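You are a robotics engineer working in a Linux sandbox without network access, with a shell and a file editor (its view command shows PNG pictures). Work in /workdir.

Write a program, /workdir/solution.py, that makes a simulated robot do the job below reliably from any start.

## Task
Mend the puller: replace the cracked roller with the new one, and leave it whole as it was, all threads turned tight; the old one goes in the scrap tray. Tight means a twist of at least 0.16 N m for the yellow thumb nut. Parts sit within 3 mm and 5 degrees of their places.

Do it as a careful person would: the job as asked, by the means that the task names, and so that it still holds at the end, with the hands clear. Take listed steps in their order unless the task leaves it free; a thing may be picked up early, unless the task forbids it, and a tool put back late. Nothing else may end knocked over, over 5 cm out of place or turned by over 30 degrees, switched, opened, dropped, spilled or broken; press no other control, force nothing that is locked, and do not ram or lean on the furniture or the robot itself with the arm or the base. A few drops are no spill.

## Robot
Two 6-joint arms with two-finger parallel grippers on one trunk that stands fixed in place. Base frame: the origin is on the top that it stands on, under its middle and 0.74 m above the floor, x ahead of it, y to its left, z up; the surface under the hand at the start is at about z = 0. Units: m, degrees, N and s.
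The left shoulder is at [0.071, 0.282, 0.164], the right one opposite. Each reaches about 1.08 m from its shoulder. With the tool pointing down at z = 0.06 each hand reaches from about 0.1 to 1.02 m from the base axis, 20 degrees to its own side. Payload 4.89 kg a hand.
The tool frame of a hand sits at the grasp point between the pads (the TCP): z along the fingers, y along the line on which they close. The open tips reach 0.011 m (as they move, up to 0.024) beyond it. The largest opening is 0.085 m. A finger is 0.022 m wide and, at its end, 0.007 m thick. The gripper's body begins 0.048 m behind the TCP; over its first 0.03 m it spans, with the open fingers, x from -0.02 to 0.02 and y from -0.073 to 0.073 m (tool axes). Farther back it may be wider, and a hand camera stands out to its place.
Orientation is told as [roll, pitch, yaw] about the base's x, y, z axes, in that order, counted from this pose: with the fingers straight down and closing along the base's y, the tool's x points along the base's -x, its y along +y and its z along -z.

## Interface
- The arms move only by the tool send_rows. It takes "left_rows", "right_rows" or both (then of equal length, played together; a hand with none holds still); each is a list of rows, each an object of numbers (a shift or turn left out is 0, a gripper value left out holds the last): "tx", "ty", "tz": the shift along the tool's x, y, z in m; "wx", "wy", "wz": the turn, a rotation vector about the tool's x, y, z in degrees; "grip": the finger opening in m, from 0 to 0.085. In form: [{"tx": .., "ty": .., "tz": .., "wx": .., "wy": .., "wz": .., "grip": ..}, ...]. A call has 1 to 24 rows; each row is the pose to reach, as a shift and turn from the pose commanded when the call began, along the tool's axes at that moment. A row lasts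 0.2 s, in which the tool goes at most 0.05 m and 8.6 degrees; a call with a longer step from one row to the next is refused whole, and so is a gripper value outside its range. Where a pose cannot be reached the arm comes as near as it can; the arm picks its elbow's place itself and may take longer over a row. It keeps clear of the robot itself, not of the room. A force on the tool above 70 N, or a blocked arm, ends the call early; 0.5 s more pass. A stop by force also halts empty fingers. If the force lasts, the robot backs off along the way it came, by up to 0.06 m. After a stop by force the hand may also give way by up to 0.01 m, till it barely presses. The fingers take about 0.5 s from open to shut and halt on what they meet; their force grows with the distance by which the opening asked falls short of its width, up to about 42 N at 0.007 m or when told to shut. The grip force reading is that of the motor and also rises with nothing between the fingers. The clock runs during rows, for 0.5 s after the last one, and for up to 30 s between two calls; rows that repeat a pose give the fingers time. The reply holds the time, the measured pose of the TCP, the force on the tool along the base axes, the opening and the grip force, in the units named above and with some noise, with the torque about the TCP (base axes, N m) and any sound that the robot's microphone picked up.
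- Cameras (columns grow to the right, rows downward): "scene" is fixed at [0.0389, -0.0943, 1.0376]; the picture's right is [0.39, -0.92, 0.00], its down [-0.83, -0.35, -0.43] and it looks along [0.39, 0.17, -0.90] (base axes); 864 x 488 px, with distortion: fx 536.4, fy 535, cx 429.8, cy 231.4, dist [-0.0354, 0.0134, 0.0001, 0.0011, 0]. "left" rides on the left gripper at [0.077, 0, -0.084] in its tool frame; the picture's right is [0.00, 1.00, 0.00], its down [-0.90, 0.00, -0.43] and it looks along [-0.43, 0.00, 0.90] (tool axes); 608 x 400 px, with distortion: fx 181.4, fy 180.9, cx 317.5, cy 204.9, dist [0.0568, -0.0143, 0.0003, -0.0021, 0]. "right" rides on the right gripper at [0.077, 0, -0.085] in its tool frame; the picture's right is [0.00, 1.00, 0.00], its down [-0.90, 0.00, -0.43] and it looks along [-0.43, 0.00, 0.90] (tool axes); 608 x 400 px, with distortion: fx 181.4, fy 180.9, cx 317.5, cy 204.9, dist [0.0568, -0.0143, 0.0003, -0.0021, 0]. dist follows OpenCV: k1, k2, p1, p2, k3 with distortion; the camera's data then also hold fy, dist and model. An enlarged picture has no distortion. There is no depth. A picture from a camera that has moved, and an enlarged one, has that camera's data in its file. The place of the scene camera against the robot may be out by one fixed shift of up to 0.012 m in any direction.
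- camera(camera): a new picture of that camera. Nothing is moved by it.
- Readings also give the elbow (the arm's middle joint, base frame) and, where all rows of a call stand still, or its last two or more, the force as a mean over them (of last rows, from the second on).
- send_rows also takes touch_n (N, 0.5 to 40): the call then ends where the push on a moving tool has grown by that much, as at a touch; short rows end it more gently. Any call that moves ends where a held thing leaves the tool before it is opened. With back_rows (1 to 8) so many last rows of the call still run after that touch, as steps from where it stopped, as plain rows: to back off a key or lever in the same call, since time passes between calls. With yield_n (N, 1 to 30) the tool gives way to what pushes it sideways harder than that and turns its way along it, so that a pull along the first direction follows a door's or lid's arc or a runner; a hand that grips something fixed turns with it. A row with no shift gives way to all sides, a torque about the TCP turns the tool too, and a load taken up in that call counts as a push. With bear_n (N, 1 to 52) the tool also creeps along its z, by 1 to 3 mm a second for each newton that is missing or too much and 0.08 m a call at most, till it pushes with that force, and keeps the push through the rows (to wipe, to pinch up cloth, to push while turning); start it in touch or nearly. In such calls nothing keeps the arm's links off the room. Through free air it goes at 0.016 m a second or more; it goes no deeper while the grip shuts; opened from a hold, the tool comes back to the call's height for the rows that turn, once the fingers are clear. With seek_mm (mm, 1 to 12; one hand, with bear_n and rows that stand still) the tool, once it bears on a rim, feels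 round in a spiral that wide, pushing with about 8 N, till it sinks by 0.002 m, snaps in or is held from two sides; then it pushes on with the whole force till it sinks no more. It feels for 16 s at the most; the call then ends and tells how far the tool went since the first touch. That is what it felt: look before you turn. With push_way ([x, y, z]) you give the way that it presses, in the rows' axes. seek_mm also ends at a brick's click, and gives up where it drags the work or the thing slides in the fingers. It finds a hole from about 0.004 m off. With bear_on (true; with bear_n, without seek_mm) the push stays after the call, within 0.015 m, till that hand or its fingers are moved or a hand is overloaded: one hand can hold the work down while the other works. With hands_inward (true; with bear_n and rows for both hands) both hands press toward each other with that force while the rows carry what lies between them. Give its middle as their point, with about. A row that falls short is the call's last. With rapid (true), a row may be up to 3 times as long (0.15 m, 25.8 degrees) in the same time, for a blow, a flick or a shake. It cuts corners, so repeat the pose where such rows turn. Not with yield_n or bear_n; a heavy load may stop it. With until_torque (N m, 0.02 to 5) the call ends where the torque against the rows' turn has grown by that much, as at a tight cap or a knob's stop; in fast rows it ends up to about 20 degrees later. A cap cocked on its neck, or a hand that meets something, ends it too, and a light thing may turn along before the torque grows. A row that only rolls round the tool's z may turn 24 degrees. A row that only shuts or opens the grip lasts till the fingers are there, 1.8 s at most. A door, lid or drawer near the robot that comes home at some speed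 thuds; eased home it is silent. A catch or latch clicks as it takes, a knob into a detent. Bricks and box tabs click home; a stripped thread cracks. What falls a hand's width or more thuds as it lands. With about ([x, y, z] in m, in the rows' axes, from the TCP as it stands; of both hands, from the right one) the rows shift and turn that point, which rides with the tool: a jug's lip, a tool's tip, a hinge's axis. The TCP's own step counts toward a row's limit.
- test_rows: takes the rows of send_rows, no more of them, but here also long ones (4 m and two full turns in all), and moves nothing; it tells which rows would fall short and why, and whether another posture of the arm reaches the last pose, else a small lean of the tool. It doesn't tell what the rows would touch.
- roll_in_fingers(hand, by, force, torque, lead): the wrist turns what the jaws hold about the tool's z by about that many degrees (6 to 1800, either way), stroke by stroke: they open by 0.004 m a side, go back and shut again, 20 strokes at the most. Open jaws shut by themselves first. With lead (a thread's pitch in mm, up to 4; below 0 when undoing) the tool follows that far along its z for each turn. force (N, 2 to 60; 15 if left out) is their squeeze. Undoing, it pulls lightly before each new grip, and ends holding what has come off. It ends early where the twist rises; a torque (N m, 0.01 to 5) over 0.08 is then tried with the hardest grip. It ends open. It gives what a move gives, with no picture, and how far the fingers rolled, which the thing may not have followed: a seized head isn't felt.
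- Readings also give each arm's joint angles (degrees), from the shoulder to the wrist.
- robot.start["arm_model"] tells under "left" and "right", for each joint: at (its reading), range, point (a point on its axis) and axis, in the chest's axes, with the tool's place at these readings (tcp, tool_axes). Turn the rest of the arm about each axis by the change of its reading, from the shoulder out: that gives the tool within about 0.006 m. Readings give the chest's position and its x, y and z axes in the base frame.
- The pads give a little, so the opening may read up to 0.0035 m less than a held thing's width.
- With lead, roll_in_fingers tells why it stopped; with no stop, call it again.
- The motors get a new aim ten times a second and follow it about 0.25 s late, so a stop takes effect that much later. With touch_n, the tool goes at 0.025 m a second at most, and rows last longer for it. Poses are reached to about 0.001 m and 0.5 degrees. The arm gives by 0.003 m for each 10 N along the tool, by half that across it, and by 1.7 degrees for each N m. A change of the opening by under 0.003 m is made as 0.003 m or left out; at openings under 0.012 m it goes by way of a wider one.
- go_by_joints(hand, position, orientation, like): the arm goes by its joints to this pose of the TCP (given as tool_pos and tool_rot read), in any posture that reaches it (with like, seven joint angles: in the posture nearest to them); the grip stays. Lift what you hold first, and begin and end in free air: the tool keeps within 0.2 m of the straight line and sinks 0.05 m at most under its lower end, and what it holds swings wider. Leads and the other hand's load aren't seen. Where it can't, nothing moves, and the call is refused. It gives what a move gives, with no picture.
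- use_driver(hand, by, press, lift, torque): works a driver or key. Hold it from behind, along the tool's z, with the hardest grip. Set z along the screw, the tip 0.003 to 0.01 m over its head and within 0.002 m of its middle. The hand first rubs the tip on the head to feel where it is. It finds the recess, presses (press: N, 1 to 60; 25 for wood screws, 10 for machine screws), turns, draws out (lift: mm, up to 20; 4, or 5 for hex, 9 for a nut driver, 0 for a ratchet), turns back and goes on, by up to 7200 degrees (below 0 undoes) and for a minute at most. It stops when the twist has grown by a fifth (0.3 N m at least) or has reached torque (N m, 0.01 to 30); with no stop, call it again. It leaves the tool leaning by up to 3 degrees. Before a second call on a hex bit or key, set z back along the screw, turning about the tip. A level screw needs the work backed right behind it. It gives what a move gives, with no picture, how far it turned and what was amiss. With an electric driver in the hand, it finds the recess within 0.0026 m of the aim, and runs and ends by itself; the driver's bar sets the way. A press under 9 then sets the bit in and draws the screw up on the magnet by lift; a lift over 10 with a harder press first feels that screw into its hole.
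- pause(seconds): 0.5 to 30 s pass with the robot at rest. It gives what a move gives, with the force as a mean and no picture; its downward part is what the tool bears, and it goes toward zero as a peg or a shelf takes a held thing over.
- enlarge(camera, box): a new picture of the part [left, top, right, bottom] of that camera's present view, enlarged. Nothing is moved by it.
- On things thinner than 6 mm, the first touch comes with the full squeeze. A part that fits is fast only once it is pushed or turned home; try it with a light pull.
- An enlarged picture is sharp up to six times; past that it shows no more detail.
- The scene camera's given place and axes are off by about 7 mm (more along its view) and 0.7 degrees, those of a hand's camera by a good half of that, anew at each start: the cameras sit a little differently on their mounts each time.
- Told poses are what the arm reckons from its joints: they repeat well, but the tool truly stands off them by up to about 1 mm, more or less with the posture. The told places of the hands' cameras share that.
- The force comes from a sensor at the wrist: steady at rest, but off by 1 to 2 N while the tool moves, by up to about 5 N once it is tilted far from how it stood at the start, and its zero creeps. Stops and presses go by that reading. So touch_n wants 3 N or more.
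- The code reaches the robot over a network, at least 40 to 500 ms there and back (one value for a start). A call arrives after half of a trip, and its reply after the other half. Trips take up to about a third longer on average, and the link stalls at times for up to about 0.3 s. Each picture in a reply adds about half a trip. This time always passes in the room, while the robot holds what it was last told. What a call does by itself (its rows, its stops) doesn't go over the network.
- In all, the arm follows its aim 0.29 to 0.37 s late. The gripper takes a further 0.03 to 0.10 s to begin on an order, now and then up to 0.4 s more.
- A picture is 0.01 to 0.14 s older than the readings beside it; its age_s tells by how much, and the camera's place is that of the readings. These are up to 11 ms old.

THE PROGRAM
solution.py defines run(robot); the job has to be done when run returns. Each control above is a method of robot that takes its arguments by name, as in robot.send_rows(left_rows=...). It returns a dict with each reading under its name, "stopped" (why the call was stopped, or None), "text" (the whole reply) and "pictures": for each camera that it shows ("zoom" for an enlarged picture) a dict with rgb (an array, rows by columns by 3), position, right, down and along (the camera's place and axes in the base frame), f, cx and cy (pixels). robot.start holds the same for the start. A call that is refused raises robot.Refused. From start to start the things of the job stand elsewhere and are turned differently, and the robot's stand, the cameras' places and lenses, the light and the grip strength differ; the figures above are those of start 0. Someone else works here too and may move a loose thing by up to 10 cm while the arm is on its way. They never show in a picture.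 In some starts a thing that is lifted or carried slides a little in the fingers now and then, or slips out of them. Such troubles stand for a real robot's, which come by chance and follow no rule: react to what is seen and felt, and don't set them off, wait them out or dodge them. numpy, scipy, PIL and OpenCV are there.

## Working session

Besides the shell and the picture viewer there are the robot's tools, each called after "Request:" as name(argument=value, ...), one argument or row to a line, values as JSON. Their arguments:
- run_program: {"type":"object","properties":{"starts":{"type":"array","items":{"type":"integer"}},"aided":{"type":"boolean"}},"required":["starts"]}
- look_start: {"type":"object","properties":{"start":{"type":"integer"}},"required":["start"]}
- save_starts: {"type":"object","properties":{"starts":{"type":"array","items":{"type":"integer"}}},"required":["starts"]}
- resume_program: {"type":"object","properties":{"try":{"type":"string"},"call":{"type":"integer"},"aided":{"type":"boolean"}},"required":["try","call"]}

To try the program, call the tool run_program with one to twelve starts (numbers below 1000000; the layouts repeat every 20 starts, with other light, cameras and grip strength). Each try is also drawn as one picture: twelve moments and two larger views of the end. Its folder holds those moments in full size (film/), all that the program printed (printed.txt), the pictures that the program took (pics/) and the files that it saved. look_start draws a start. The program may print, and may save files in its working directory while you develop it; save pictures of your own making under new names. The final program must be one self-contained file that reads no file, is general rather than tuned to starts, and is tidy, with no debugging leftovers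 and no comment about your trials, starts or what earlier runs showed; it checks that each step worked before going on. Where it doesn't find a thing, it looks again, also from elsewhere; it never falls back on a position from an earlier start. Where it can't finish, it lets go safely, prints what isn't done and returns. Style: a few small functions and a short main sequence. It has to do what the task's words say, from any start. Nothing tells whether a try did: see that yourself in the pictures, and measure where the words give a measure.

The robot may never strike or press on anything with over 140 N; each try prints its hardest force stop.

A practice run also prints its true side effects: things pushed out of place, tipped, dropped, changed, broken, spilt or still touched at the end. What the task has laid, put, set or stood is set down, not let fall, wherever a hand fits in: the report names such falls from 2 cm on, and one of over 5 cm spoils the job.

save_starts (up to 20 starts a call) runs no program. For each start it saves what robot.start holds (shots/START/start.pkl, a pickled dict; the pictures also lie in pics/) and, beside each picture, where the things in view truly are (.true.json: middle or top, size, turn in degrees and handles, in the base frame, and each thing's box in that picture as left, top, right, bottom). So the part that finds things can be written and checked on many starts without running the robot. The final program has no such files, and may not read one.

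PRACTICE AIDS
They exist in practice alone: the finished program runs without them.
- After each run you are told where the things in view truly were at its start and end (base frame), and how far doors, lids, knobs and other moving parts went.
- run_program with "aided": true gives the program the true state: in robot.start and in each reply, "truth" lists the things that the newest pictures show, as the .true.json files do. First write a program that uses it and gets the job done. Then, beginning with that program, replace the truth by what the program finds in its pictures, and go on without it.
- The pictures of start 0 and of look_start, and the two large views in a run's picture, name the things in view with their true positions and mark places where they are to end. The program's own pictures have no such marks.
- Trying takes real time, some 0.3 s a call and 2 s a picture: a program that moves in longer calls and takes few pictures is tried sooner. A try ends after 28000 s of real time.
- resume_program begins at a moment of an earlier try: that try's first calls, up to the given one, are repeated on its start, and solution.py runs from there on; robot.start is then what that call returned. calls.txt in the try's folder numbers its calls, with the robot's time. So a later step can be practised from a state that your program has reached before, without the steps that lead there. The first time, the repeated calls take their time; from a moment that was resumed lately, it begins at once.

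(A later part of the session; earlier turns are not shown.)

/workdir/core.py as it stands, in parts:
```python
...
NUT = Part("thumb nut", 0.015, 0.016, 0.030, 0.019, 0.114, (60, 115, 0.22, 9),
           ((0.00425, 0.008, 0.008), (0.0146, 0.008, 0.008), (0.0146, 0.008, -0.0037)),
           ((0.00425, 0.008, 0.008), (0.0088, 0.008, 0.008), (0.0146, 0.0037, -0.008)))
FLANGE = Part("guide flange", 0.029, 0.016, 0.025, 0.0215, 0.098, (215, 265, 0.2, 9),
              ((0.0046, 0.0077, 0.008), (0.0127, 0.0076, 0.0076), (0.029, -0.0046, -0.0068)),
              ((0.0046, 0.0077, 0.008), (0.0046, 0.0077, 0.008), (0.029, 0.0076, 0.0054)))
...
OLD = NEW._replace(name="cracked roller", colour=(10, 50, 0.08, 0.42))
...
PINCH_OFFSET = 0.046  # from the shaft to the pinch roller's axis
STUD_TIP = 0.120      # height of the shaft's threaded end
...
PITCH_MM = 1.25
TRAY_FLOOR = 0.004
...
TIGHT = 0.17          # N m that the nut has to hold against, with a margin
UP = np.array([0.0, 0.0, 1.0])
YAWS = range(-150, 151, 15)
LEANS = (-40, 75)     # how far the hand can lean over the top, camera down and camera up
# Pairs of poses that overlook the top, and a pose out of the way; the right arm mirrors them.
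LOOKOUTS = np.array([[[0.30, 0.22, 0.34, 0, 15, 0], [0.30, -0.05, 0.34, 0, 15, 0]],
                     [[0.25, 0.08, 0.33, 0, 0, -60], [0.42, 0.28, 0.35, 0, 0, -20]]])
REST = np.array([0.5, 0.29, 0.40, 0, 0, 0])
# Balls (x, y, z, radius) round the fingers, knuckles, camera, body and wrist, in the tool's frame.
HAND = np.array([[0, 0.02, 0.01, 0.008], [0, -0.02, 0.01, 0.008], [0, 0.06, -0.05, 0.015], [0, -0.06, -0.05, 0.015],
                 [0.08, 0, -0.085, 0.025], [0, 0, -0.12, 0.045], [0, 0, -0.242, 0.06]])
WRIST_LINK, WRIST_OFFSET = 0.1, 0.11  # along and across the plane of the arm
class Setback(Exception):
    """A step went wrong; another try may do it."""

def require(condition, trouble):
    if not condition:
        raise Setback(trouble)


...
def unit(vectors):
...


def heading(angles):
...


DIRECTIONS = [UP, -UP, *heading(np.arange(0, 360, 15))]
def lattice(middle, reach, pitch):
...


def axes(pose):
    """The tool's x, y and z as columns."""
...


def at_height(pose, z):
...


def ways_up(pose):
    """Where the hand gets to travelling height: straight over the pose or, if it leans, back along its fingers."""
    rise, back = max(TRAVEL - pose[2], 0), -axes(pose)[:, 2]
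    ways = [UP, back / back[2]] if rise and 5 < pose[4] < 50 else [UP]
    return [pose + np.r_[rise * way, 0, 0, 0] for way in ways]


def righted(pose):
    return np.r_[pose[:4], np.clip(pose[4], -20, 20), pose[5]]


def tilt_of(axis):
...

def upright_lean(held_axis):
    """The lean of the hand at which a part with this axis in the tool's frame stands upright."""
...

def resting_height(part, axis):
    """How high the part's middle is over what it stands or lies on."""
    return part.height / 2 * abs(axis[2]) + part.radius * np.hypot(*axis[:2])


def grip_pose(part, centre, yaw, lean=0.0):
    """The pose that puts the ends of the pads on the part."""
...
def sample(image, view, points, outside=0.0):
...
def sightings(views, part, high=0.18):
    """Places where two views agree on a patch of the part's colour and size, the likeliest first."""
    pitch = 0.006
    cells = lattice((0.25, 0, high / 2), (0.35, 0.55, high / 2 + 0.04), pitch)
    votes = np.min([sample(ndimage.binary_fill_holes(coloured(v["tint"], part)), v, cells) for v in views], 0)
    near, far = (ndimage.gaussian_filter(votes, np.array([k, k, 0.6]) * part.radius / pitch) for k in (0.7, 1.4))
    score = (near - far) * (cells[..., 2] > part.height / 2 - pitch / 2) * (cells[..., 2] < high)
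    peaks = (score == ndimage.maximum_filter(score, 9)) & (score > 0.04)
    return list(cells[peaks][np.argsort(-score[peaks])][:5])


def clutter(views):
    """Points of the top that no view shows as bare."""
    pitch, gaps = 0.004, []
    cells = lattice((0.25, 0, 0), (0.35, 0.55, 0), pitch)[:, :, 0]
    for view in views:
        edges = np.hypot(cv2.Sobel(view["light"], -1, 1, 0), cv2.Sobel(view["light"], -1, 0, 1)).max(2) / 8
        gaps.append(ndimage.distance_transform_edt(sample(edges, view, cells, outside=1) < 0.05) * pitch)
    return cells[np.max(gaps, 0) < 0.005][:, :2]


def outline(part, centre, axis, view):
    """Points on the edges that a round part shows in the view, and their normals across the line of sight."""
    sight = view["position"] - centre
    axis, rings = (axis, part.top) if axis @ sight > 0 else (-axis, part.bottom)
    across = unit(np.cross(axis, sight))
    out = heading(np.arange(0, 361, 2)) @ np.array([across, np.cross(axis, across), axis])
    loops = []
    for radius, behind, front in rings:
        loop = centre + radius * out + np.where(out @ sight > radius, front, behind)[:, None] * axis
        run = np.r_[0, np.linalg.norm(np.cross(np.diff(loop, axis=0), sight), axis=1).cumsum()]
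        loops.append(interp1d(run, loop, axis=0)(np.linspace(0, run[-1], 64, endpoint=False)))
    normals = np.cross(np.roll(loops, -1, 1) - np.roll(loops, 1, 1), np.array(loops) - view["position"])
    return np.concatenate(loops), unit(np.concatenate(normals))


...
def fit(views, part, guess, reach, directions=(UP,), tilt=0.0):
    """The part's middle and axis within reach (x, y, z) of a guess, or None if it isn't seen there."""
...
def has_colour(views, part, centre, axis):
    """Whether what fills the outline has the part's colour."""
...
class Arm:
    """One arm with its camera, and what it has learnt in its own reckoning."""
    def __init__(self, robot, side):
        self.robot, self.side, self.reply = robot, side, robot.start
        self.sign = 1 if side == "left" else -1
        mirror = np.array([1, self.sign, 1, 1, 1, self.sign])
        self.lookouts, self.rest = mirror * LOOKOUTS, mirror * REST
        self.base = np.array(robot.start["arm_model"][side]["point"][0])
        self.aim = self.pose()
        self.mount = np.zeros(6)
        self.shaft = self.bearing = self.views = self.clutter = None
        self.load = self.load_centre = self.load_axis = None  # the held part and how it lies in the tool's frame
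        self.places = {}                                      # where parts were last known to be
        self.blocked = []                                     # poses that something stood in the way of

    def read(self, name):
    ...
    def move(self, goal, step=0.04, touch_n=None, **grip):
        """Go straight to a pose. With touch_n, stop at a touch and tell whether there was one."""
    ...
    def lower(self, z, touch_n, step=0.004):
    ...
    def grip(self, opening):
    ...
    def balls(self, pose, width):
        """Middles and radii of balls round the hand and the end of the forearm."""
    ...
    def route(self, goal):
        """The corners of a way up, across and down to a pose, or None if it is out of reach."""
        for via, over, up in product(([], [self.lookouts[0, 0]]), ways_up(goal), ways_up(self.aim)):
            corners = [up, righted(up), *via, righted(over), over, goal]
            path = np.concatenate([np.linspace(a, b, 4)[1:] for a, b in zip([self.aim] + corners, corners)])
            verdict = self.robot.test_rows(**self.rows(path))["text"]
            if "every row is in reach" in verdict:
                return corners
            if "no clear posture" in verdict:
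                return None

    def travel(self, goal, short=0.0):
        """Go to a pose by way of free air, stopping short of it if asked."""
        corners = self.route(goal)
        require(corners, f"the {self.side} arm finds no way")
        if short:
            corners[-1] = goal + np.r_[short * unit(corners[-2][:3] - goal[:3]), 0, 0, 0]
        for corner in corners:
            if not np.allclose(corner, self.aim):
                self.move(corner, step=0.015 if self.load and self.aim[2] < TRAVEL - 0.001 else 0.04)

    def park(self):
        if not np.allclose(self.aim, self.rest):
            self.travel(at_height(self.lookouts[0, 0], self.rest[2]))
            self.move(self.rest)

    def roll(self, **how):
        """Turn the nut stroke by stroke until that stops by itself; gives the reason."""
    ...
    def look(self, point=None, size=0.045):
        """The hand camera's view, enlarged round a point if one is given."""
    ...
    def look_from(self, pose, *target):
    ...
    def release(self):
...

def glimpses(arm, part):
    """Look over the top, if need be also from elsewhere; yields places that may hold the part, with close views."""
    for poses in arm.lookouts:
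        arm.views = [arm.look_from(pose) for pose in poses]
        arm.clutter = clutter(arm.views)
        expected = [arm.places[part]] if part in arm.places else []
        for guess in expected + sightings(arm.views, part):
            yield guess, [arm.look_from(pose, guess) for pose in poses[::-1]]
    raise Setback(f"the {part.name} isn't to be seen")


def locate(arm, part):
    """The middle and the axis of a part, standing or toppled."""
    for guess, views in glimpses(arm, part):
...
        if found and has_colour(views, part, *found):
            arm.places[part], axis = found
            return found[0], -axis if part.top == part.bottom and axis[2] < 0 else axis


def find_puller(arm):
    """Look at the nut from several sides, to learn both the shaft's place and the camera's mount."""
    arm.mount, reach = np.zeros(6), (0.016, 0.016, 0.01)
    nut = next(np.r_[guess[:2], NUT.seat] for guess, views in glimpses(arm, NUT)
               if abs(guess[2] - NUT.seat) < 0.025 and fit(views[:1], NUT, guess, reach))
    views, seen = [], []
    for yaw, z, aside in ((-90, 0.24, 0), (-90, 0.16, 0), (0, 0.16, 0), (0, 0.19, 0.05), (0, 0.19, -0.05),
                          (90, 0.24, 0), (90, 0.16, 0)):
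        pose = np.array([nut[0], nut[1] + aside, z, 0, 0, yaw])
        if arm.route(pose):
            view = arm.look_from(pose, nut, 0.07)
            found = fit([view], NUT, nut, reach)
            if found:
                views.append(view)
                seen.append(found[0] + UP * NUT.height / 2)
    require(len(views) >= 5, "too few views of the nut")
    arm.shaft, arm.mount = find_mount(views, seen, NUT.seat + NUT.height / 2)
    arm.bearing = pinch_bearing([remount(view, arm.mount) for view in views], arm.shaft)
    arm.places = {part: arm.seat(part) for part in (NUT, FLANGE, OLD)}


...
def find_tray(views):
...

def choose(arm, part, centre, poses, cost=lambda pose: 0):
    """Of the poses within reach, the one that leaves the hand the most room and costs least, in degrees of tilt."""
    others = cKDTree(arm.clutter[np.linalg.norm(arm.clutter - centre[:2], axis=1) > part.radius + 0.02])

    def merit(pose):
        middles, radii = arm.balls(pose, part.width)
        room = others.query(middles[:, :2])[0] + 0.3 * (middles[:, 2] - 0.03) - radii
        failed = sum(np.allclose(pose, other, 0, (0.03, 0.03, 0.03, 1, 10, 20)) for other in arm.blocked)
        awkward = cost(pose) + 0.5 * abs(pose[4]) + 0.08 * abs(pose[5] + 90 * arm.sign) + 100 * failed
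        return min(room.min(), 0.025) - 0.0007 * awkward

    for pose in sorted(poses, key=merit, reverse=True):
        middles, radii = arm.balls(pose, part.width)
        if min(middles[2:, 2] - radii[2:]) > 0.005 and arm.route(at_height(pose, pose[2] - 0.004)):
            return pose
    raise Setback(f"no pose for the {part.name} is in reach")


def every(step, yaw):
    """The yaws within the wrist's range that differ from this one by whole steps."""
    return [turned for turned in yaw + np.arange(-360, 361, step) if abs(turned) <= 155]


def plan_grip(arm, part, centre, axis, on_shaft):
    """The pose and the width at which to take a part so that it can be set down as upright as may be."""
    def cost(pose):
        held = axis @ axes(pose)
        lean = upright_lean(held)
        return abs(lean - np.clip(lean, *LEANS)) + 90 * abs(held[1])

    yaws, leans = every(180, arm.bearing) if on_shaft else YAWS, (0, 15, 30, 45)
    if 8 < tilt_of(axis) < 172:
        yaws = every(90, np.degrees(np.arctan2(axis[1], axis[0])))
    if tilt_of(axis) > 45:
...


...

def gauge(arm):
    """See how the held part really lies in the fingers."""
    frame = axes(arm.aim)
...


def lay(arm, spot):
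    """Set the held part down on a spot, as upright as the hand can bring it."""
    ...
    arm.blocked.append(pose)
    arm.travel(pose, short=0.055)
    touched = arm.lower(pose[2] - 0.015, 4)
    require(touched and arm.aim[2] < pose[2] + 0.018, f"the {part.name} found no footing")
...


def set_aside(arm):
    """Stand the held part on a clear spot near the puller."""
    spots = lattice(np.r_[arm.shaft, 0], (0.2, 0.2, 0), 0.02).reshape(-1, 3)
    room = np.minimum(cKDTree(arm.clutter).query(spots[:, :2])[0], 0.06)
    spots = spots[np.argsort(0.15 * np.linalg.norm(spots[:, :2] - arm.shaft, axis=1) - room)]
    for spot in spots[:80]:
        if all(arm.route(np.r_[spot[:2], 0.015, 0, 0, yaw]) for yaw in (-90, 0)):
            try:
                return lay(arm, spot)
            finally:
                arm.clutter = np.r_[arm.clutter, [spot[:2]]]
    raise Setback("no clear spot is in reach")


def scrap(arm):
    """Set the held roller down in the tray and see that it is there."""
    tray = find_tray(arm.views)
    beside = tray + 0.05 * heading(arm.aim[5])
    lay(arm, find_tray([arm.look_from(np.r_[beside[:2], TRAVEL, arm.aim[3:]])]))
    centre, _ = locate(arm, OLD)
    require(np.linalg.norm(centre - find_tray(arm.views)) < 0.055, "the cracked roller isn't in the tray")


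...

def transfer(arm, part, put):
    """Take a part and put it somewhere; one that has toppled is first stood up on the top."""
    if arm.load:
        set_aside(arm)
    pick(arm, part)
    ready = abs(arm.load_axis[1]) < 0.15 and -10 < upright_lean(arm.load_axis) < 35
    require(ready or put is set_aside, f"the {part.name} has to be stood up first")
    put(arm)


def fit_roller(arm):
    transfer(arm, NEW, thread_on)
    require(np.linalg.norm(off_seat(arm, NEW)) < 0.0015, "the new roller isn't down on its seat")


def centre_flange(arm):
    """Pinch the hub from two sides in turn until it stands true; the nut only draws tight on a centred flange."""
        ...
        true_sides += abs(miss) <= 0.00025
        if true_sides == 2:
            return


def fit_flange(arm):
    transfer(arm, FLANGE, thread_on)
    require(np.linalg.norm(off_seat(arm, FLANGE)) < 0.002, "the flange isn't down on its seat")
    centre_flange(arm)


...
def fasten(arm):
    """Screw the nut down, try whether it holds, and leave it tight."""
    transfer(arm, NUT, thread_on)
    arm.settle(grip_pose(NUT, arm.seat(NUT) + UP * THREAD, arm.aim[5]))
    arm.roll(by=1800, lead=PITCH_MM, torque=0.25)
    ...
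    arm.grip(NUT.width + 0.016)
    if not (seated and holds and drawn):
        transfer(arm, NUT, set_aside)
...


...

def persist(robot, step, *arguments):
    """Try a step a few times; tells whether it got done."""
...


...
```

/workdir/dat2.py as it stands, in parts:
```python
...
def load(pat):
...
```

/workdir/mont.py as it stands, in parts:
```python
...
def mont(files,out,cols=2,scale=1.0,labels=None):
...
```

View /workdir/v/a.png

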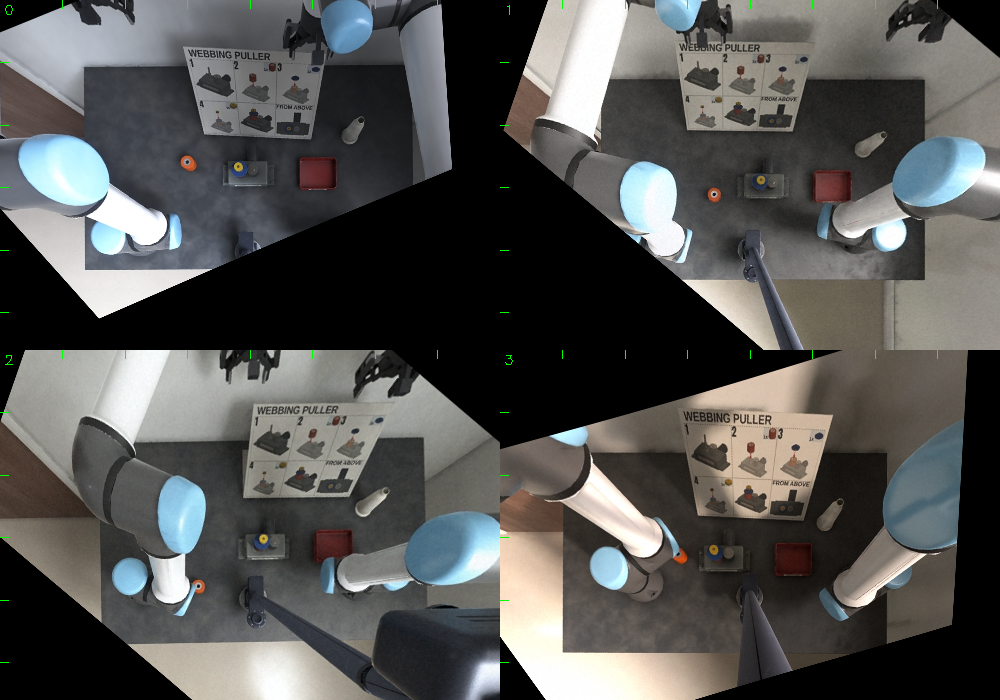

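```bash
cd /workdir && python - <<'E'
s=open('core.py').read()
def rep(a,b,n=1):
    global s
    assert s.count(a)>=1,a
    s=s.replace(a,b) if n==0 else s.replace(a,b,n)
def block(start,end,new):
    global s
    i=s.index(start); j=s.index(end,i); s=s[:i]+new+s[j:]

rep('''TRAVEL = 0.18         # TCP height at which a held part clears the puller
''','''TRAVEL = 0.18         # TCP height at which a held part clears the puller
BACKDROP = 0.13       # from this far behind the shaft on, things may be as tall as the leaflet
LEAFLET_TOP = 0.27
''')
block('LOOKOUTS =','REST =','''LOOKOUTS = np.array([[[0.30, 0.22, 0.34, 0, 15, 0], [0.30, -0.05, 0.34, 0, 15, 0]],
                     [[0.22, -0.10, 0.35, 0, 15, -90], [0.42, -0.10, 0.35, 0, 15, -90]],
                     [[0.46, 0.32, 0.37, 0, 5, -100], [0.28, 0.28, 0.37, 0, 5, -100]]])
''')
rep('''[0, 0.06, -0.05, 0.015], [0, -0.06, -0.05, 0.015],
''','''[0, 0.055, -0.055, 0.02], [0, -0.055, -0.055, 0.02],
''')
rep('''def require(''','''class Astray(Setback):
    """A part is out of an arm's sight or reach."""


def require(''')
block('def ways_up','def righted','''def ways_up(pose, height):
    """Where the hand gets to a height: straight over the pose or, if it leans, back along its fingers."""
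    rise, back = max(height - pose[2], 0), -axes(pose)[:, 2]
    ways = [UP, back / back[2]] if rise and 5 < pose[4] < 50 else [UP]
    return [pose + np.r_[rise * way, 0, 0, 0] for way in ways]


''')
rep('''def resting_height''','''def held_axis(part, axis, pose):
    """A part's axis in the tool's frame; a roller is the same either way up, so it counts the handier way."""
    held = axis @ axes(pose)
    return -held if part.top == part.bottom and abs(upright_lean(held) - 45) > 90 else held


def resting_height''')
rep('lattice((0.25, 0, high / 2), (0.35, 0.55, high / 2 + 0.04), pitch)','lattice((0.27, 0, high / 2), (0.47, 0.78, high / 2 + 0.04), pitch)')
block('def clutter','def outline','''def clutter(views):
    """Points of the top over which all the views show an edge at some height."""
    pitch, gaps = 0.005, []
    cells = lattice((0.27, 0, 0.02), (0.47, 0.78, 0.02), pitch)[:, :, ::2]
    for view in views:
        edges = np.hypot(cv2.Sobel(view["light"], -1, 1, 0), cv2.Sobel(view["light"], -1, 0, 1)).max(2) / 8
        gaps.append(sample(cv2.dilate(edges, None), view, cells, outside=1) < 0.05)
    return cells[:, :, 0, :2][~np.any(gaps, 0).all(-1)]


''')
rep('''        self.blocked = []  ''','''        self.other = None                                     # the other arm
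        self.blocked = []  ''')
rep('''        for via, over, up in product(([], [self.lookouts[0, 0]]), ways_up(goal), ways_up(self.aim)):
''','''        behind = self.shaft is not None and max(self.aim[0], goal[0]) > self.shaft[0] + BACKDROP
        height = LEAFLET_TOP + 0.06 if behind else TRAVEL
        for via, over, up in product(([], [self.lookouts[0, 0]]), ways_up(goal, height), ways_up(self.aim, height)):
''')
block('    def travel','    def park','''    def travel(self, goal, short=0.0):
        """Go to a pose by way of free air and feel the way down to it, stopping short of it if asked."""
        corners = self.route(goal)
        require(corners, f"the {self.side} arm finds no way")
        for corner in corners[:-1]:
            if not np.allclose(corner, self.aim):
                self.move(corner, step=0.015 if self.load and self.aim[2] < TRAVEL - 0.001 else 0.04)
        if not np.allclose(goal, self.aim):
            end = goal + np.r_[short * unit(self.aim[:3] - goal[:3]), 0, 0, 0]
            require(not self.move(end, 0.005, touch_n=10), f"something is in the {self.side} hand's way")

''')
block('def glimpses','def find_puller','''def glimpses(arm, part):
    """Look over the top, if need be also from elsewhere; yields places that may hold the part, with close views."""
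    arm.views, expected = [], [arm.places[part]] if part in arm.places else []
    for poses in arm.lookouts:
        arm.views += [arm.look_from(pose) for pose in poses]
        arm.clutter = clutter(arm.views)
        for guess in expected + sightings(arm.views[-2:], part):
            yield guess, [arm.look_from(pose, guess) for pose in poses[::-1]]
    raise Astray(f"the {part.name} isn't to be seen")


def locate(arm, part):
    """The middle and the axis of a part, standing or toppled."""
    for guess, views in glimpses(arm, part):
        found = fit(views, part, guess, (0.014, 0.014, 0.028), DIRECTIONS, tilt=0.2)
        if found and has_colour(views, part, *found):
            centre, axis = found
            arm.places[part] = np.r_[centre[:2], max(centre[2], resting_height(part, axis) - 0.001)]
            return arm.places[part], -axis if part.top == part.bottom and axis[2] < 0 else axis


def on_shaft(arm, centre):
    return np.linalg.norm(centre[:2] - arm.shaft) < 0.006


''')
block('def choose','def every','''def obstacles(arm, part, centre):
    """What stands round a place, as rows of x, y and height."""
    away = np.linalg.norm(arm.clutter - centre[:2], axis=1)
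    near = arm.clutter[(part.radius + 0.012 < away) & (away < 0.4)]
    heights = np.where(near[:, 0] > arm.shaft[0] + BACKDROP, LEAFLET_TOP, 0.05)
    posts = np.r_[arm.shaft, STUD_TIP] + np.outer([0, PINCH_OFFSET], heading(arm.bearing))
    rims = posts[:, None] + FLANGE.radius * heading(np.arange(0, 360, 20))
    return np.r_[np.c_[near, heights], rims.reshape(-1, 3)]


def choose(arm, part, centre, poses, cost=lambda pose: 0):
    """Of the poses within reach, the one that leaves the hand room and costs least, in degrees of tilt."""
    things = obstacles(arm, part, centre)
    blocked = [axes(pose) for pose in arm.blocked if np.linalg.norm(pose[:3] - centre) < 0.05]

    def demerit(pose):
        middles, radii = arm.balls(pose, part.width)
        gaps = middles[:, None] - things
        room = min(np.linalg.norm(np.maximum(gaps, [-9, -9, 0]), axis=-1).min(1) - radii)
        cramped = 1000 * max(0.015 - room, 0) + 3000 * max(-room, 0)
        tried = sum(40 * alike[1] ** 2 + 40 * (min(alike) > 0.98) for alike in ((axes(pose) * b).sum(0) for b in blocked))
        return cost(pose) + cramped + tried + 0.5 * abs(pose[4]) + 0.08 * abs(pose[5] + 90 * arm.sign)

    for pose in sorted(poses, key=demerit):
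        middles, radii = arm.balls(pose, part.width)
        if min(middles[2:, 2] - radii[2:]) > 0.005 and arm.route(at_height(pose, pose[2] - 0.004)):
            return pose
    raise Astray(f"no pose for the {part.name} is in reach")


''')
block('def plan_grip','def gauge','''def plan_grip(arm, part, centre, axis):
    """The pose and the width at which to take a part so that it can be set down as upright as may be."""
    def cost(pose):
        held = held_axis(part, axis, pose)
        lean = upright_lean(held)
        return abs(lean - np.clip(lean, *LEANS)) + 100 * abs(held[1])

    yaws, leans = YAWS, (0, 15, 30, 45)
    if on_shaft(arm, centre):
        yaws, leans = every(180, arm.bearing), (0,)
    elif 12 < tilt_of(axis) < 168:
        yaws = every(90, np.degrees(np.arctan2(axis[1], axis[0])))
    if tilt_of(axis) > 45:
        part, leans = part._replace(width=2 * part.radius, hold=part.hold - 0.18 * part.radius), (-40, -20, *leans)
    poses = [grip_pose(part, centre, yaw, lean) for yaw, lean in product(yaws, leans)]
    return choose(arm, part, centre, poses, cost), part.width


def hover(arm, part, centre, axis):
    """Bring the fingers over a part and see it from close by; gives its middle and axis, the grip pose and width."""
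    pose, width = plan_grip(arm, part, centre, axis)
    arm.grip(width + 0.018)
    arm.blocked.append(pose)
    arm.travel(pose, short=0.04)
    lying = 45 < tilt_of(axis) < 135
    found = fit([arm.look(centre)], part, centre, (0.007, 0.007, 0), [axis, -axis][:1 + lying], 0.1 * lying)
    require(found, f"the {part.name} is no longer where it was")
    shift = np.r_[found[0] - centre, 0, 0, 0]
    arm.move(arm.aim + shift, grip=width + 0.007)
    return *found, pose + shift, width


def pick(arm, part):
    """Find the part and take hold of it; the nut is unscrewed if it is on the shaft."""
    centre, first_axis = locate(arm, part)
    centre, axis, pose, width = hover(arm, part, centre, first_axis)
    if part.top != part.bottom and axis @ first_axis < 0:
        arm.blocked.pop()
        centre, axis, pose, width = hover(arm, part, centre, axis)
    if arm.move(pose, 0.004, touch_n=8):
        require(arm.aim[2] < pose[2] + part.height / 4, f"something is in the way beside the {part.name}")
        arm.move(at_height(arm.aim, arm.aim[2] + 0.001))
    held = (centre - arm.aim[:3]) @ axes(pose), held_axis(part, axis, pose)
    if part is NUT and on_shaft(arm, centre):
        require("come off" in arm.roll(by=-1800, lead=-PITCH_MM), "the nut didn't come off")
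    arm.grip(0)
    if not 0.012 < arm.read("opening") < width + 0.001:
        arm.grip(width + 0.01)
        raise Setback(f"the fingers didn't close on the {part.name} alone")
    arm.blocked.pop()
    arm.load, (arm.load_centre, arm.load_axis) = part, held


''')
rep('''    arm.travel(pose, short=0.055)
''','''    if abs(pose[4]) < 20:
        arm.travel(at_height(pose, TRAVEL))
        arm.move(at_height(pose, pose[2] + 0.06))
    else:
        arm.travel(pose, short=0.03)
''')
block('def set_aside','def scrap','''def set_aside(arm):
    """Stand the held part on a clear spot near the puller; a leaning hand wants more room."""
    spots = lattice(np.r_[arm.shaft - [0.04, 0], 0], (0.14, 0.26, 0), 0.02).reshape(-1, 3)
    wanted = 0.06 if abs(upright_lean(arm.load_axis)) < 20 else 0.1
    room = np.minimum(cKDTree(arm.clutter).query(spots[:, :2])[0], wanted)
    spots = spots[np.argsort(0.15 * np.linalg.norm(spots[:, :2] - arm.shaft, axis=1) - room)]
    for spot in spots[:80]:
        if all(arm.route(np.r_[spot[:2], 0.015, 0, 0, yaw]) for yaw in (-90 * arm.sign, 0)):
            try:
                return lay(arm, spot)
            finally:
                arm.clutter = np.r_[arm.clutter, [spot[:2]]]
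    raise Setback("no clear spot is in reach")


def withdraw(arm):
    if arm.load:
        set_aside(arm)
    arm.park()


''')
rep('find_tray(arm.views)','find_tray(arm.views[:2])',0)
block('def transfer','def fit_roller','''def transfer(arm, part, put):
    """Take a part and put it somewhere; if it has rolled away or toppled, it is first fetched and stood up."""
    try:
        pick(arm, part)
    except Astray:
        arm.park()
        pick(arm.other, part)
        raise Setback(f"the {part.name} had to be fetched by the other hand")
    ready = abs(arm.load_axis[1]) < 0.15 and -10 < upright_lean(arm.load_axis) < 35
    require(ready or put is set_aside, f"the {part.name} has to be stood up first")
    put(arm)


''')
rep('''        if true_sides == 2:
            return
''','''        if true_sides == 2:
            return
    raise Setback("the flange won't stand true")
''')
rep('''"the flange isn't down on its seat")
    centre_flange(arm)
''','''"the flange isn't down on its seat")
''')
rep('''    transfer(arm, NUT, thread_on)
''','''    if on_shaft(arm, locate(arm, NUT)[0]):
        transfer(arm, NUT, set_aside)
    centre_flange(arm)
    transfer(arm, NUT, thread_on)
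''')
block('    if not (seated','# -----','''    require(seated and holds and drawn, "the nut didn't draw tight")


''')
s=s[:s.index('def persist')]+'''def prepared(step, arm, *arguments):
    """Do a step with empty hands and the other arm out of the way."""
    withdraw(arm.other)
    if arm.load:
        set_aside(arm)
    step(arm, *arguments)


def persist(robot, action, *arguments, tries=12):
    """Try something until it works; tells whether it did."""
    for _ in range(tries):
        try:
            action(*arguments)
            return True
        except (Setback, robot.Refused) as trouble:
            print(f"Setback: {trouble}")
    return False


def let_go(arm):
    """The last resort for a part that can't be set aside: lower it where it is and open the fingers."""
    arm.lower(0.01, 4)
    arm.release()
    arm.park()


def run(robot):
    left, right = Arm(robot, "left"), Arm(robot, "right")
    left.other, right.other = right, left
    steps = [("find the puller with the right hand", find_puller, right),
             ("find the puller with the left hand", find_puller, left),
             ("take off the nut", transfer, left, NUT, set_aside),
             ("take off the flange", transfer, left, FLANGE, set_aside),
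             ("put the cracked roller in the tray", transfer, right, OLD, scrap),
             ("fit the new roller", fit_roller, left),
             ("fit the flange", fit_flange, left),
             ("screw the nut tight", fasten, left)]
    while steps and persist(robot, prepared, *steps[0][1:]):
        steps.pop(0)
    if steps:
        print("Not done:", "; ".join(what for what, *_ in steps))
    for arm in (left, right):
        if not persist(robot, withdraw, arm, tries=4) and arm.load:
            persist(robot, let_go, arm, tries=1)
'''
open('core.py','w').write(s)
E
python -c "import core" && cat > t12.py <<'E'
from dat2 import *; from core import *
import time
D=load('053_start301')['053_start301']; ims=[]
D2=load('053_start312')['053_start312']
for d in (D[27],D2[64],D2[18]):
    assert d['kind']=='survey'
    vs=[view(v) for v in d['views']]; t=time.time(); c=clutter(vs); t1=time.time(); sightings(vs,NUT); print(len(c),t1-t,time.time()-t1)
    P=lattice((0.25,0,0),(0.35,0.55,0),0.002)[::-1,::-1,0]
    im=sample(vs[0]['rgb'],vs[0],P).astype(np.uint8)[:,:,::-1].copy()
    for x,y in c: cv2.circle(im,(int((0.55-y)/0.002),int((0.6-x)/0.002)),0,(0,255,0),-1)
    ims.append(im)
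mont(ims,'v/a.png',3)
E
python t12.py
```

```text
24006 0.08473348617553711 0.4951317310333252
22795 0.05993533134460449 0.3203086853027344
23191 0.06148648262023926 0.3129234313964844
```

View /workdir/v/a.png

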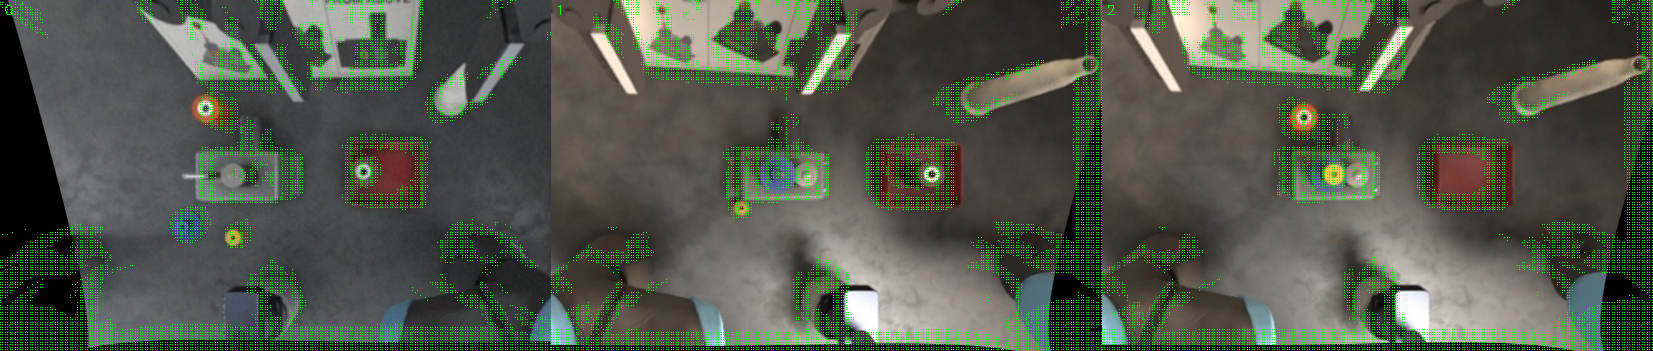

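```bash
cd /workdir && cat > mk.sh <<'E'
cat core.py tail.py > solution.py
echo "$1" >> solution.py
python -c "import solution"
E
bash mk.sh "DROPS.update(p={'thumb nut':0.45,'guide flange':0.6,'new roller':0.6,'cracked roller':0.6},left=4)"
```

```text
(no output)
```

Request:
run_program(
  starts=[301,304,312,316,317,318,319,320,322,331],
  aided=true,
)

```text
start 301: the program ran to its end; ended at 4025 s after 3103 calls; force stops 0; side effects: wp worn on the floor; wp scrap was pushed out of place; wp worn was dropped, not set down; picture: runs/056_start301/film.png
truly, at the start (base frame, m): new roller middle [0.373, 0.108, 0.02], turned 21.0 degrees; guide flange middle [0.25, 0.074, 0.098], turned -90.0 degrees; yellow thumb nut middle [0.25, 0.074, 0.114], turned -90.0 degrees; cracked roller middle [0.25, 0.074, 0.07], turned -90.0 degrees; scrap tray top [0.25, -0.22, 0.004], turned 90.0 degrees; leaflet middle [0.54, -0.061, 0.133], turned -89.0 degrees; thread cone middle [0.403, -0.35, 0.068], turned 3.0 degrees
truly, at the end (base frame, m): new roller middle [0.373, 0.108, 0.02], turned 21.0 degrees; guide flange middle [0.15, 0.174, 0.008], turned -90.0 degrees; yellow thumb nut middle [0.131, 0.074, 0.008], turned 91.0 degrees; scrap tray top [0.25, -0.164, 0.004], turned 90.0 degrees; thread cone middle [0.403, -0.35, 0.068], turned 3.0 degrees; leaflet middle [0.54, -0.061, 0.133], turned -89.0 degrees
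Setback: the cracked roller slipped out of the fingers
Setback: the cracked roller isn't to be seen
Setback: the cracked roller isn't to be seen
Setback: the cracked roller isn't to be seen
Setback: the cracked roller isn't to be seen
Setback: the cracked roller isn't to be seen
Setback: the cracked roller isn't to be seen
Setback: the cracked roller isn't to be seen
Setback: the cracked roller isn't to be seen
Setback: the cracked roller isn't to be seen
Setback: the cracked roller isn't to be seen
Setback: the cracked roller isn't to be seen
Not done: put the cracked roller in the tray; fit the new roller; fit the flange; screw the nut tight

start 304: the program ran to its end; ended at 972 s after 582 calls; force stops 0; side effects: none; picture: runs/056_start304/film.png
truly, at the start (base frame, m): new roller middle [0.244, 0.246, 0.02], turned 52.0 degrees; guide flange middle [0.3, 0.074, 0.098], turned -90.0 degrees; yellow thumb nut middle [0.3, 0.074, 0.114], turned -90.0 degrees; cracked roller middle [0.3, 0.074, 0.07], turned -90.0 degrees; scrap tray top [0.3, -0.22, 0.004], turned 90.0 degrees; leaflet middle [0.564, -0.008, 0.133], turned -106.0 degrees; thread cone middle [0.453, -0.35, 0.068], turned 3.0 degrees; scrap tray middle [0.3, -0.22, 0.015], turned -90.0 degrees
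truly, at the end (base frame, m): new roller middle [0.3, 0.074, 0.07], turned 30.0 degrees; guide flange middle [0.3, 0.074, 0.098], turned -89.0 degrees; yellow thumb nut middle [0.3, 0.074, 0.114], turned 127.0 degrees; cracked roller middle [0.298, -0.217, 0.024], turned -31.0 degrees; scrap tray top [0.3, -0.22, 0.004], turned 90.0 degrees; thread cone middle [0.453, -0.35, 0.068], turned 3.0 degrees; leaflet middle [0.564, -0.008, 0.133], turned -106.0 degrees; scrap tray middle [0.3, -0.22, 0.015], turned -90.0 degrees
Setback: the guide flange is no longer where it was

start 312: the program ran to its end; ended at 992 s after 789 calls; force stops 0; side effects: none; picture: runs/056_start312/film.png
truly, at the start (base frame, m): new roller middle [0.356, 0.154, 0.02], turned 98.0 degrees; guide flange middle [0.25, 0.124, 0.098], turned -90.0 degrees; yellow thumb nut middle [0.25, 0.124, 0.114], turned -90.0 degrees; cracked roller middle [0.25, 0.124, 0.07], turned -90.0 degrees; scrap tray top [0.25, -0.17, 0.004], turned 90.0 degrees; leaflet middle [0.55, 0.163, 0.133], turned -94.0 degrees; thread cone middle [0.403, -0.3, 0.068], turned 3.0 degrees
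truly, at the end (base frame, m): 
Setback: the new roller slipped out of the fingers
Setback: the thumb nut slipped out of the fingers
Setback: the thumb nut has to be stood up first
Setback: the thumb nut slipped out of the fingers
Setback: something is in the left hand's way
Setback: something is in the left hand's way
Setback: something is in the left hand's way
Setback: something is in the left hand's way
Setback: something is in the left hand's way
Setback: something is in the left hand's way
Setback: something is in the left hand's way
Setback: something is in the left hand's way
Setback: something is in the left hand's way
Not done: screw the nut tight

start 316: the program ran to its end; ended at 1186 s after 633 calls; force stops 0; side effects: none; picture: runs/056_start316/film.png
truly, at the start (base frame, m): new roller middle [0.226, 0.198, 0.02], turned -98.0 degrees; guide flange middle [0.3, 0.024, 0.098], turned -90.0 degrees; yellow thumb nut middle [0.3, 0.024, 0.114], turned -90.0 degrees; cracked roller middle [0.3, 0.024, 0.07], turned -90.0 degrees; scrap tray top [0.3, -0.27, 0.004], turned 90.0 degrees; leaflet middle [0.532, 0.093, 0.133], turned -91.0 degrees; thread cone middle [0.453, -0.4, 0.068], turned 3.0 degrees; scrap tray middle [0.3, -0.27, 0.015], turned -90.0 degrees
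truly, at the end (base frame, m): new roller middle [0.3, 0.024, 0.07], turned -85.0 degrees; guide flange middle [0.3, 0.024, 0.098], turned -90.0 degrees; yellow thumb nut middle [0.3, 0.024, 0.114], turned 109.0 degrees; cracked roller middle [0.299, -0.27, 0.024], turned -45.0 degrees; scrap tray top [0.3, -0.27, 0.004], turned 90.0 degrees; thread cone middle [0.453, -0.4, 0.068], turned 3.0 degrees; leaflet middle [0.532, 0.093, 0.133], turned -91.0 degrees; scrap tray middle [0.3, -0.27, 0.015], turned -90.0 degrees
Setback: the thumb nut slipped out of the fingers
Setback: the thumb nut slipped out of the fingers

start 317: the program ran to its end; ended at 1172 s after 613 calls; force stops 0; side effects: none; picture: runs/056_start317/film.png
truly, at the start (base frame, m): new roller middle [0.104, 0.051, 0.02], turned -65.0 degrees; guide flange middle [0.2, 0.024, 0.098], turned -90.0 degrees; yellow thumb nut middle [0.2, 0.024, 0.114], turned -90.0 degrees; cracked roller middle [0.2, 0.024, 0.07], turned -90.0 degrees; scrap tray top [0.2, -0.27, 0.004], turned 90.0 degrees; thread cone middle [0.353, -0.4, 0.068], turned 3.0 degrees; leaflet middle [0.462, -0.118, 0.133], turned -100.0 degrees; scrap tray middle [0.2, -0.27, 0.015], turned -90.0 degrees
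truly, at the end (base frame, m): new roller middle [0.2, 0.024, 0.07], turned -155.0 degrees; guide flange middle [0.2, 0.024, 0.098], turned -90.0 degrees; yellow thumb nut middle [0.2, 0.024, 0.114], turned 79.0 degrees; cracked roller middle [0.203, -0.272, 0.024], turned -86.0 degrees; scrap tray top [0.201, -0.269, 0.004], turned 90.0 degrees; leaflet middle [0.462, -0.118, 0.133], turned -100.0 degrees; thread cone middle [0.353, -0.4, 0.068], turned 3.0 degrees
Setback: the new roller slipped out of the fingers

start 318: the program ran to its end; ended at 1620 s after 1321 calls; force stops 0; side effects: none; picture: runs/056_start318/film.png
truly, at the start (base frame, m): new roller middle [0.163, 0.274, 0.02], turned 131.0 degrees; guide flange middle [0.15, 0.124, 0.098], turned -90.0 degrees; yellow thumb nut middle [0.15, 0.124, 0.114], turned -90.0 degrees; cracked roller middle [0.15, 0.124, 0.07], turned -90.0 degrees; scrap tray top [0.15, -0.17, 0.004], turned 90.0 degrees; leaflet middle [0.415, -0.008, 0.133], turned -93.0 degrees
truly, at the end (base frame, m): new roller middle [0.15, 0.124, 0.07], turned 90.0 degrees; guide flange middle [0.15, 0.124, 0.098], turned -53.0 degrees; yellow thumb nut middle [0.15, 0.124, 0.114], turned 50.0 degrees; cracked roller middle [0.15, -0.168, 0.024], turned -94.0 degrees; scrap tray top [0.151, -0.17, 0.004], turned 90.0 degrees; thread cone middle [0.303, -0.3, 0.068], turned 3.0 degrees; leaflet middle [0.419, -0.009, 0.133], turned -93.0 degrees
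Setback: the guide flange slipped out of the fingers
Setback: the cracked roller slipped out of the fingers
Setback: the guide flange has to be stood up first
Setback: the guide flange slipped out of the fingers
Setback: the guide flange is no longer where it was
Setback: the guide flange has to be stood up first
Setback: something is in the left hand's way
Setback: the guide flange found no footing
Setback: the guide flange slipped out of the fingers
Setback: the guide flange slipped out of the fingers

start 319: the program ran to its end; ended at 1017 s after 581 calls; force stops 0; side effects: none; picture: runs/056_start319/film.png
truly, at the start (base frame, m): new roller middle [0.248, 0.218, 0.02], turned 109.0 degrees; guide flange middle [0.3, -0.026, 0.098], turned -90.0 degrees; yellow thumb nut middle [0.3, -0.026, 0.114], turned -90.0 degrees; cracked roller middle [0.3, -0.026, 0.07], turned -90.0 degrees; scrap tray top [0.3, -0.32, 0.004], turned 90.0 degrees; leaflet middle [0.531, -0.039, 0.133], turned -96.0 degrees; thread cone middle [0.453, -0.45, 0.068], turned 3.0 degrees; scrap tray middle [0.3, -0.32, 0.015], turned -90.0 degrees
truly, at the end (base frame, m): new roller middle [0.3, -0.026, 0.07], turned 92.0 degrees; guide flange middle [0.3, -0.026, 0.098], turned 17.0 degrees; yellow thumb nut middle [0.3, -0.026, 0.114], turned 35.0 degrees; cracked roller middle [0.301, -0.318, 0.024], turned -30.0 degrees; scrap tray top [0.3, -0.32, 0.004], turned 90.0 degrees; thread cone middle [0.453, -0.45, 0.068], turned 3.0 degrees; leaflet middle [0.531, -0.039, 0.133], turned -96.0 degrees; scrap tray middle [0.3, -0.32, 0.015], turned -90.0 degrees
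Setback: the thumb nut slipped out of the fingers
Setback: the guide flange is no longer where it was

start 320: the program ran to its end; ended at 853 s after 507 calls; force stops 0; side effects: none; picture: runs/056_start320/film.png
truly, at the start (base frame, m): new roller middle [0.343, 0.23, 0.02], turned 41.0 degrees; guide flange middle [0.3, 0.024, 0.098], turned -90.0 degrees; yellow thumb nut middle [0.3, 0.024, 0.114], turned -90.0 degrees; cracked roller middle [0.3, 0.024, 0.07], turned -90.0 degrees; scrap tray top [0.3, -0.27, 0.004], turned 90.0 degrees; leaflet middle [0.546, -0.043, 0.133], turned -93.0 degrees; thread cone middle [0.453, -0.4, 0.068], turned 3.0 degrees; scrap tray middle [0.3, -0.27, 0.015], turned -90.0 degrees
truly, at the end (base frame, m): new roller middle [0.3, 0.024, 0.07], turned 24.0 degrees; guide flange middle [0.3, 0.024, 0.098], turned -90.0 degrees; yellow thumb nut middle [0.3, 0.024, 0.114], turned 139.0 degrees; cracked roller middle [0.3, -0.271, 0.024], turned -45.0 degrees; scrap tray top [0.3, -0.27, 0.004], turned 90.0 degrees; thread cone middle [0.453, -0.4, 0.068], turned 3.0 degrees; leaflet middle [0.546, -0.043, 0.133], turned -93.0 degrees; scrap tray middle [0.3, -0.27, 0.015], turned -90.0 degrees

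start 322: the program ran to its end; ended at 1506 s after 781 calls; force stops 0; side effects: none; picture: runs/056_start322/film.png
truly, at the start (base frame, m): new roller middle [0.18, 0.127, 0.02], turned 170.0 degrees; guide flange middle [0.3, 0.024, 0.098], turned -90.0 degrees; yellow thumb nut middle [0.3, 0.024, 0.114], turned -90.0 degrees; cracked roller middle [0.3, 0.024, 0.07], turned -90.0 degrees; scrap tray top [0.3, -0.27, 0.004], turned 90.0 degrees; leaflet middle [0.546, 0.105, 0.133], turned -80.0 degrees; thread cone middle [0.453, -0.4, 0.068], turned 3.0 degrees; scrap tray middle [0.3, -0.27, 0.015], turned -90.0 degrees
truly, at the end (base frame, m): new roller middle [0.3, 0.024, 0.07], turned -154.0 degrees; guide flange middle [0.3, 0.024, 0.098], turned -18.0 degrees; yellow thumb nut middle [0.3, 0.024, 0.114], turned -77.0 degrees; cracked roller middle [0.3, -0.27, 0.024], turned -42.0 degrees; scrap tray top [0.3, -0.27, 0.004], turned 90.0 degrees; thread cone middle [0.453, -0.4, 0.068], turned 3.0 degrees; leaflet middle [0.546, 0.105, 0.133], turned -80.0 degrees; scrap tray middle [0.3, -0.27, 0.015], turned -90.0 degrees
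Setback: the thumb nut slipped out of the fingers
Setback: the guide flange slipped out of the fingers
Setback: the thumb nut has to be stood up first
Setback: the thumb nut slipped out of the fingers

start 331: the program ran to its end; ended at 1082 s after 759 calls; force stops 0; side effects: none; picture: runs/056_start331/film.png
truly, at the start (base frame, m): new roller middle [0.05, 0.21, 0.02], turned -44.0 degrees; guide flange middle [0.2, -0.026, 0.098], turned -90.0 degrees; yellow thumb nut middle [0.2, -0.026, 0.114], turned -90.0 degrees; cracked roller middle [0.2, -0.026, 0.07], turned -90.0 degrees; scrap tray top [0.2, -0.32, 0.004], turned 90.0 degrees; leaflet middle [0.496, -0.183, 0.133], turned -90.0 degrees; thread cone middle [0.353, -0.45, 0.068], turned 3.0 degrees; scrap tray middle [0.2, -0.32, 0.015], turned -90.0 degrees
truly, at the end (base frame, m): new roller middle [0.2, -0.026, 0.07], turned -24.0 degrees; guide flange middle [0.2, -0.026, 0.098], turned -55.0 degrees; yellow thumb nut middle [0.2, -0.026, 0.114], turned 103.0 degrees; cracked roller middle [0.197, -0.321, 0.024], turned -148.0 degrees; scrap tray top [0.2, -0.32, 0.004], turned 90.0 degrees; leaflet middle [0.496, -0.183, 0.133], turned -90.0 degrees; thread cone middle [0.353, -0.45, 0.068], turned 3.0 degrees
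Setback: the new roller slipped out of the fingers
Setback: the new roller slipped out of the fingers
Setback: the new roller slipped out of the fingers
Setback: the new roller slipped out of the fingers
Setback: the guide flange slipped out of the fingers
```

```bash
cd /workdir; python lg.py 056_start312 'fit|choose|#|!!' 760 1000 | grep -v 'fasten\|^ tq' | cut -c1-170 | tail -32; python lg.py 056_start301 'INJECT|left the tool'
```

```text
 fit 62 nut 2 guess [.333 .374 .007] -> [.333 .374 .005] [0. 0. -1.] .39 [.291 .305 .111] -17.0 77 3.2
== #635 815.4 centre_flange left
 #638 824.8 left [.25 .123 .145] [-.2 .2 -90.2] op .0 row 9: TOUCH []
!! centre_flange something is in the left hand's way
 fit 64 nut 2 guess [.333 .374 .007] -> [.333 .374 .005] [-.01 0. -1.] .38 [.291 .305 .111] -17.0 77 2.8
== #656 838.6 centre_flange left
 #659 847.6 left [.250 .123 .145] [.0 -.1 -90.0] op .0 row 10: TOUCH []
!! centre_flange something is in the left hand's way
 fit 66 nut 2 guess [.333 .374 .007] -> [.333 .374 .006] [-0. .01 -1.] .39 [.291 .305 .111] -17.0 77 2.8
== #677 861.4 centre_flange left
 #680 870.3 left [.250 .123 .145] [.1 .2 -89.9] op .0 row 10: TOUCH []
!! centre_flange something is in the left hand's way
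 fit 68 nut 2 guess [.333 .374 .007] -> [.333 .374 .005] [0. 0. -1.] .39 [.291 .305 .111] -17.0 77 2.7
== #698 884.1 centre_flange left
 #701 893.0 left [.250 .124 .145] [-.1 -.4 -89.9] op .0 row 10: TOUCH []
!! centre_flange something is in the left hand's way
 fit 70 nut 2 guess [.333 .374 .007] -> [.333 .374 .006] [-0. .01 -1.] .38 [.291 .305 .111] -17.0 77 2.9
== #719 906.9 centre_flange left
 #722 915.9 left [.250 .123 .145] [.2 .2 -90.0] op .0 row 9: TOUCH []
!! centre_flange something is in the left hand's way
 fit 72 nut 2 guess [.333 .374 .007] -> [.333 .374 .005] [-0. .01 -1.] .39 [.291 .305 .111] -17.0 77 2.8
== #740 929.7 centre_flange left
 #743 938.6 left [.250 .123 .145] [-.3 .0 -89.9] op .0 row 9: TOUCH []
!! centre_flange something is in the left hand's way
 fit 74 nut 2 guess [.333 .374 .007] -> [.333 .374 .005] [-0. 0. -1.] .39 [.291 .305 .111] -17.0 77 3.5
== #761 952.7 centre_flange left
 #764 962.4 left [.250 .124 .145] [.1 .1 -90.3] op .0 row 9: TOUCH []
!! centre_flange something is in the left hand's way
 fit 76 nut 2 guess [.333 .374 .007] -> [.333 .374 .005] [-0. .01 -1.] .39 [.291 .305 .111] -17.0 77 3.4
== #782 976.3 centre_flange left
 #785 985.9 left [.251 .123 .145] [.2 .1 -89.6] op .0 row 9: TOUCH []
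!! centre_flange something is in the left hand's way
##### 056_start301
 #255 507.6 right [.251 -.193 .181] [.1 -.2 120.0] op .080 INJECTED drop ['heard: thud thud thud thud']
```

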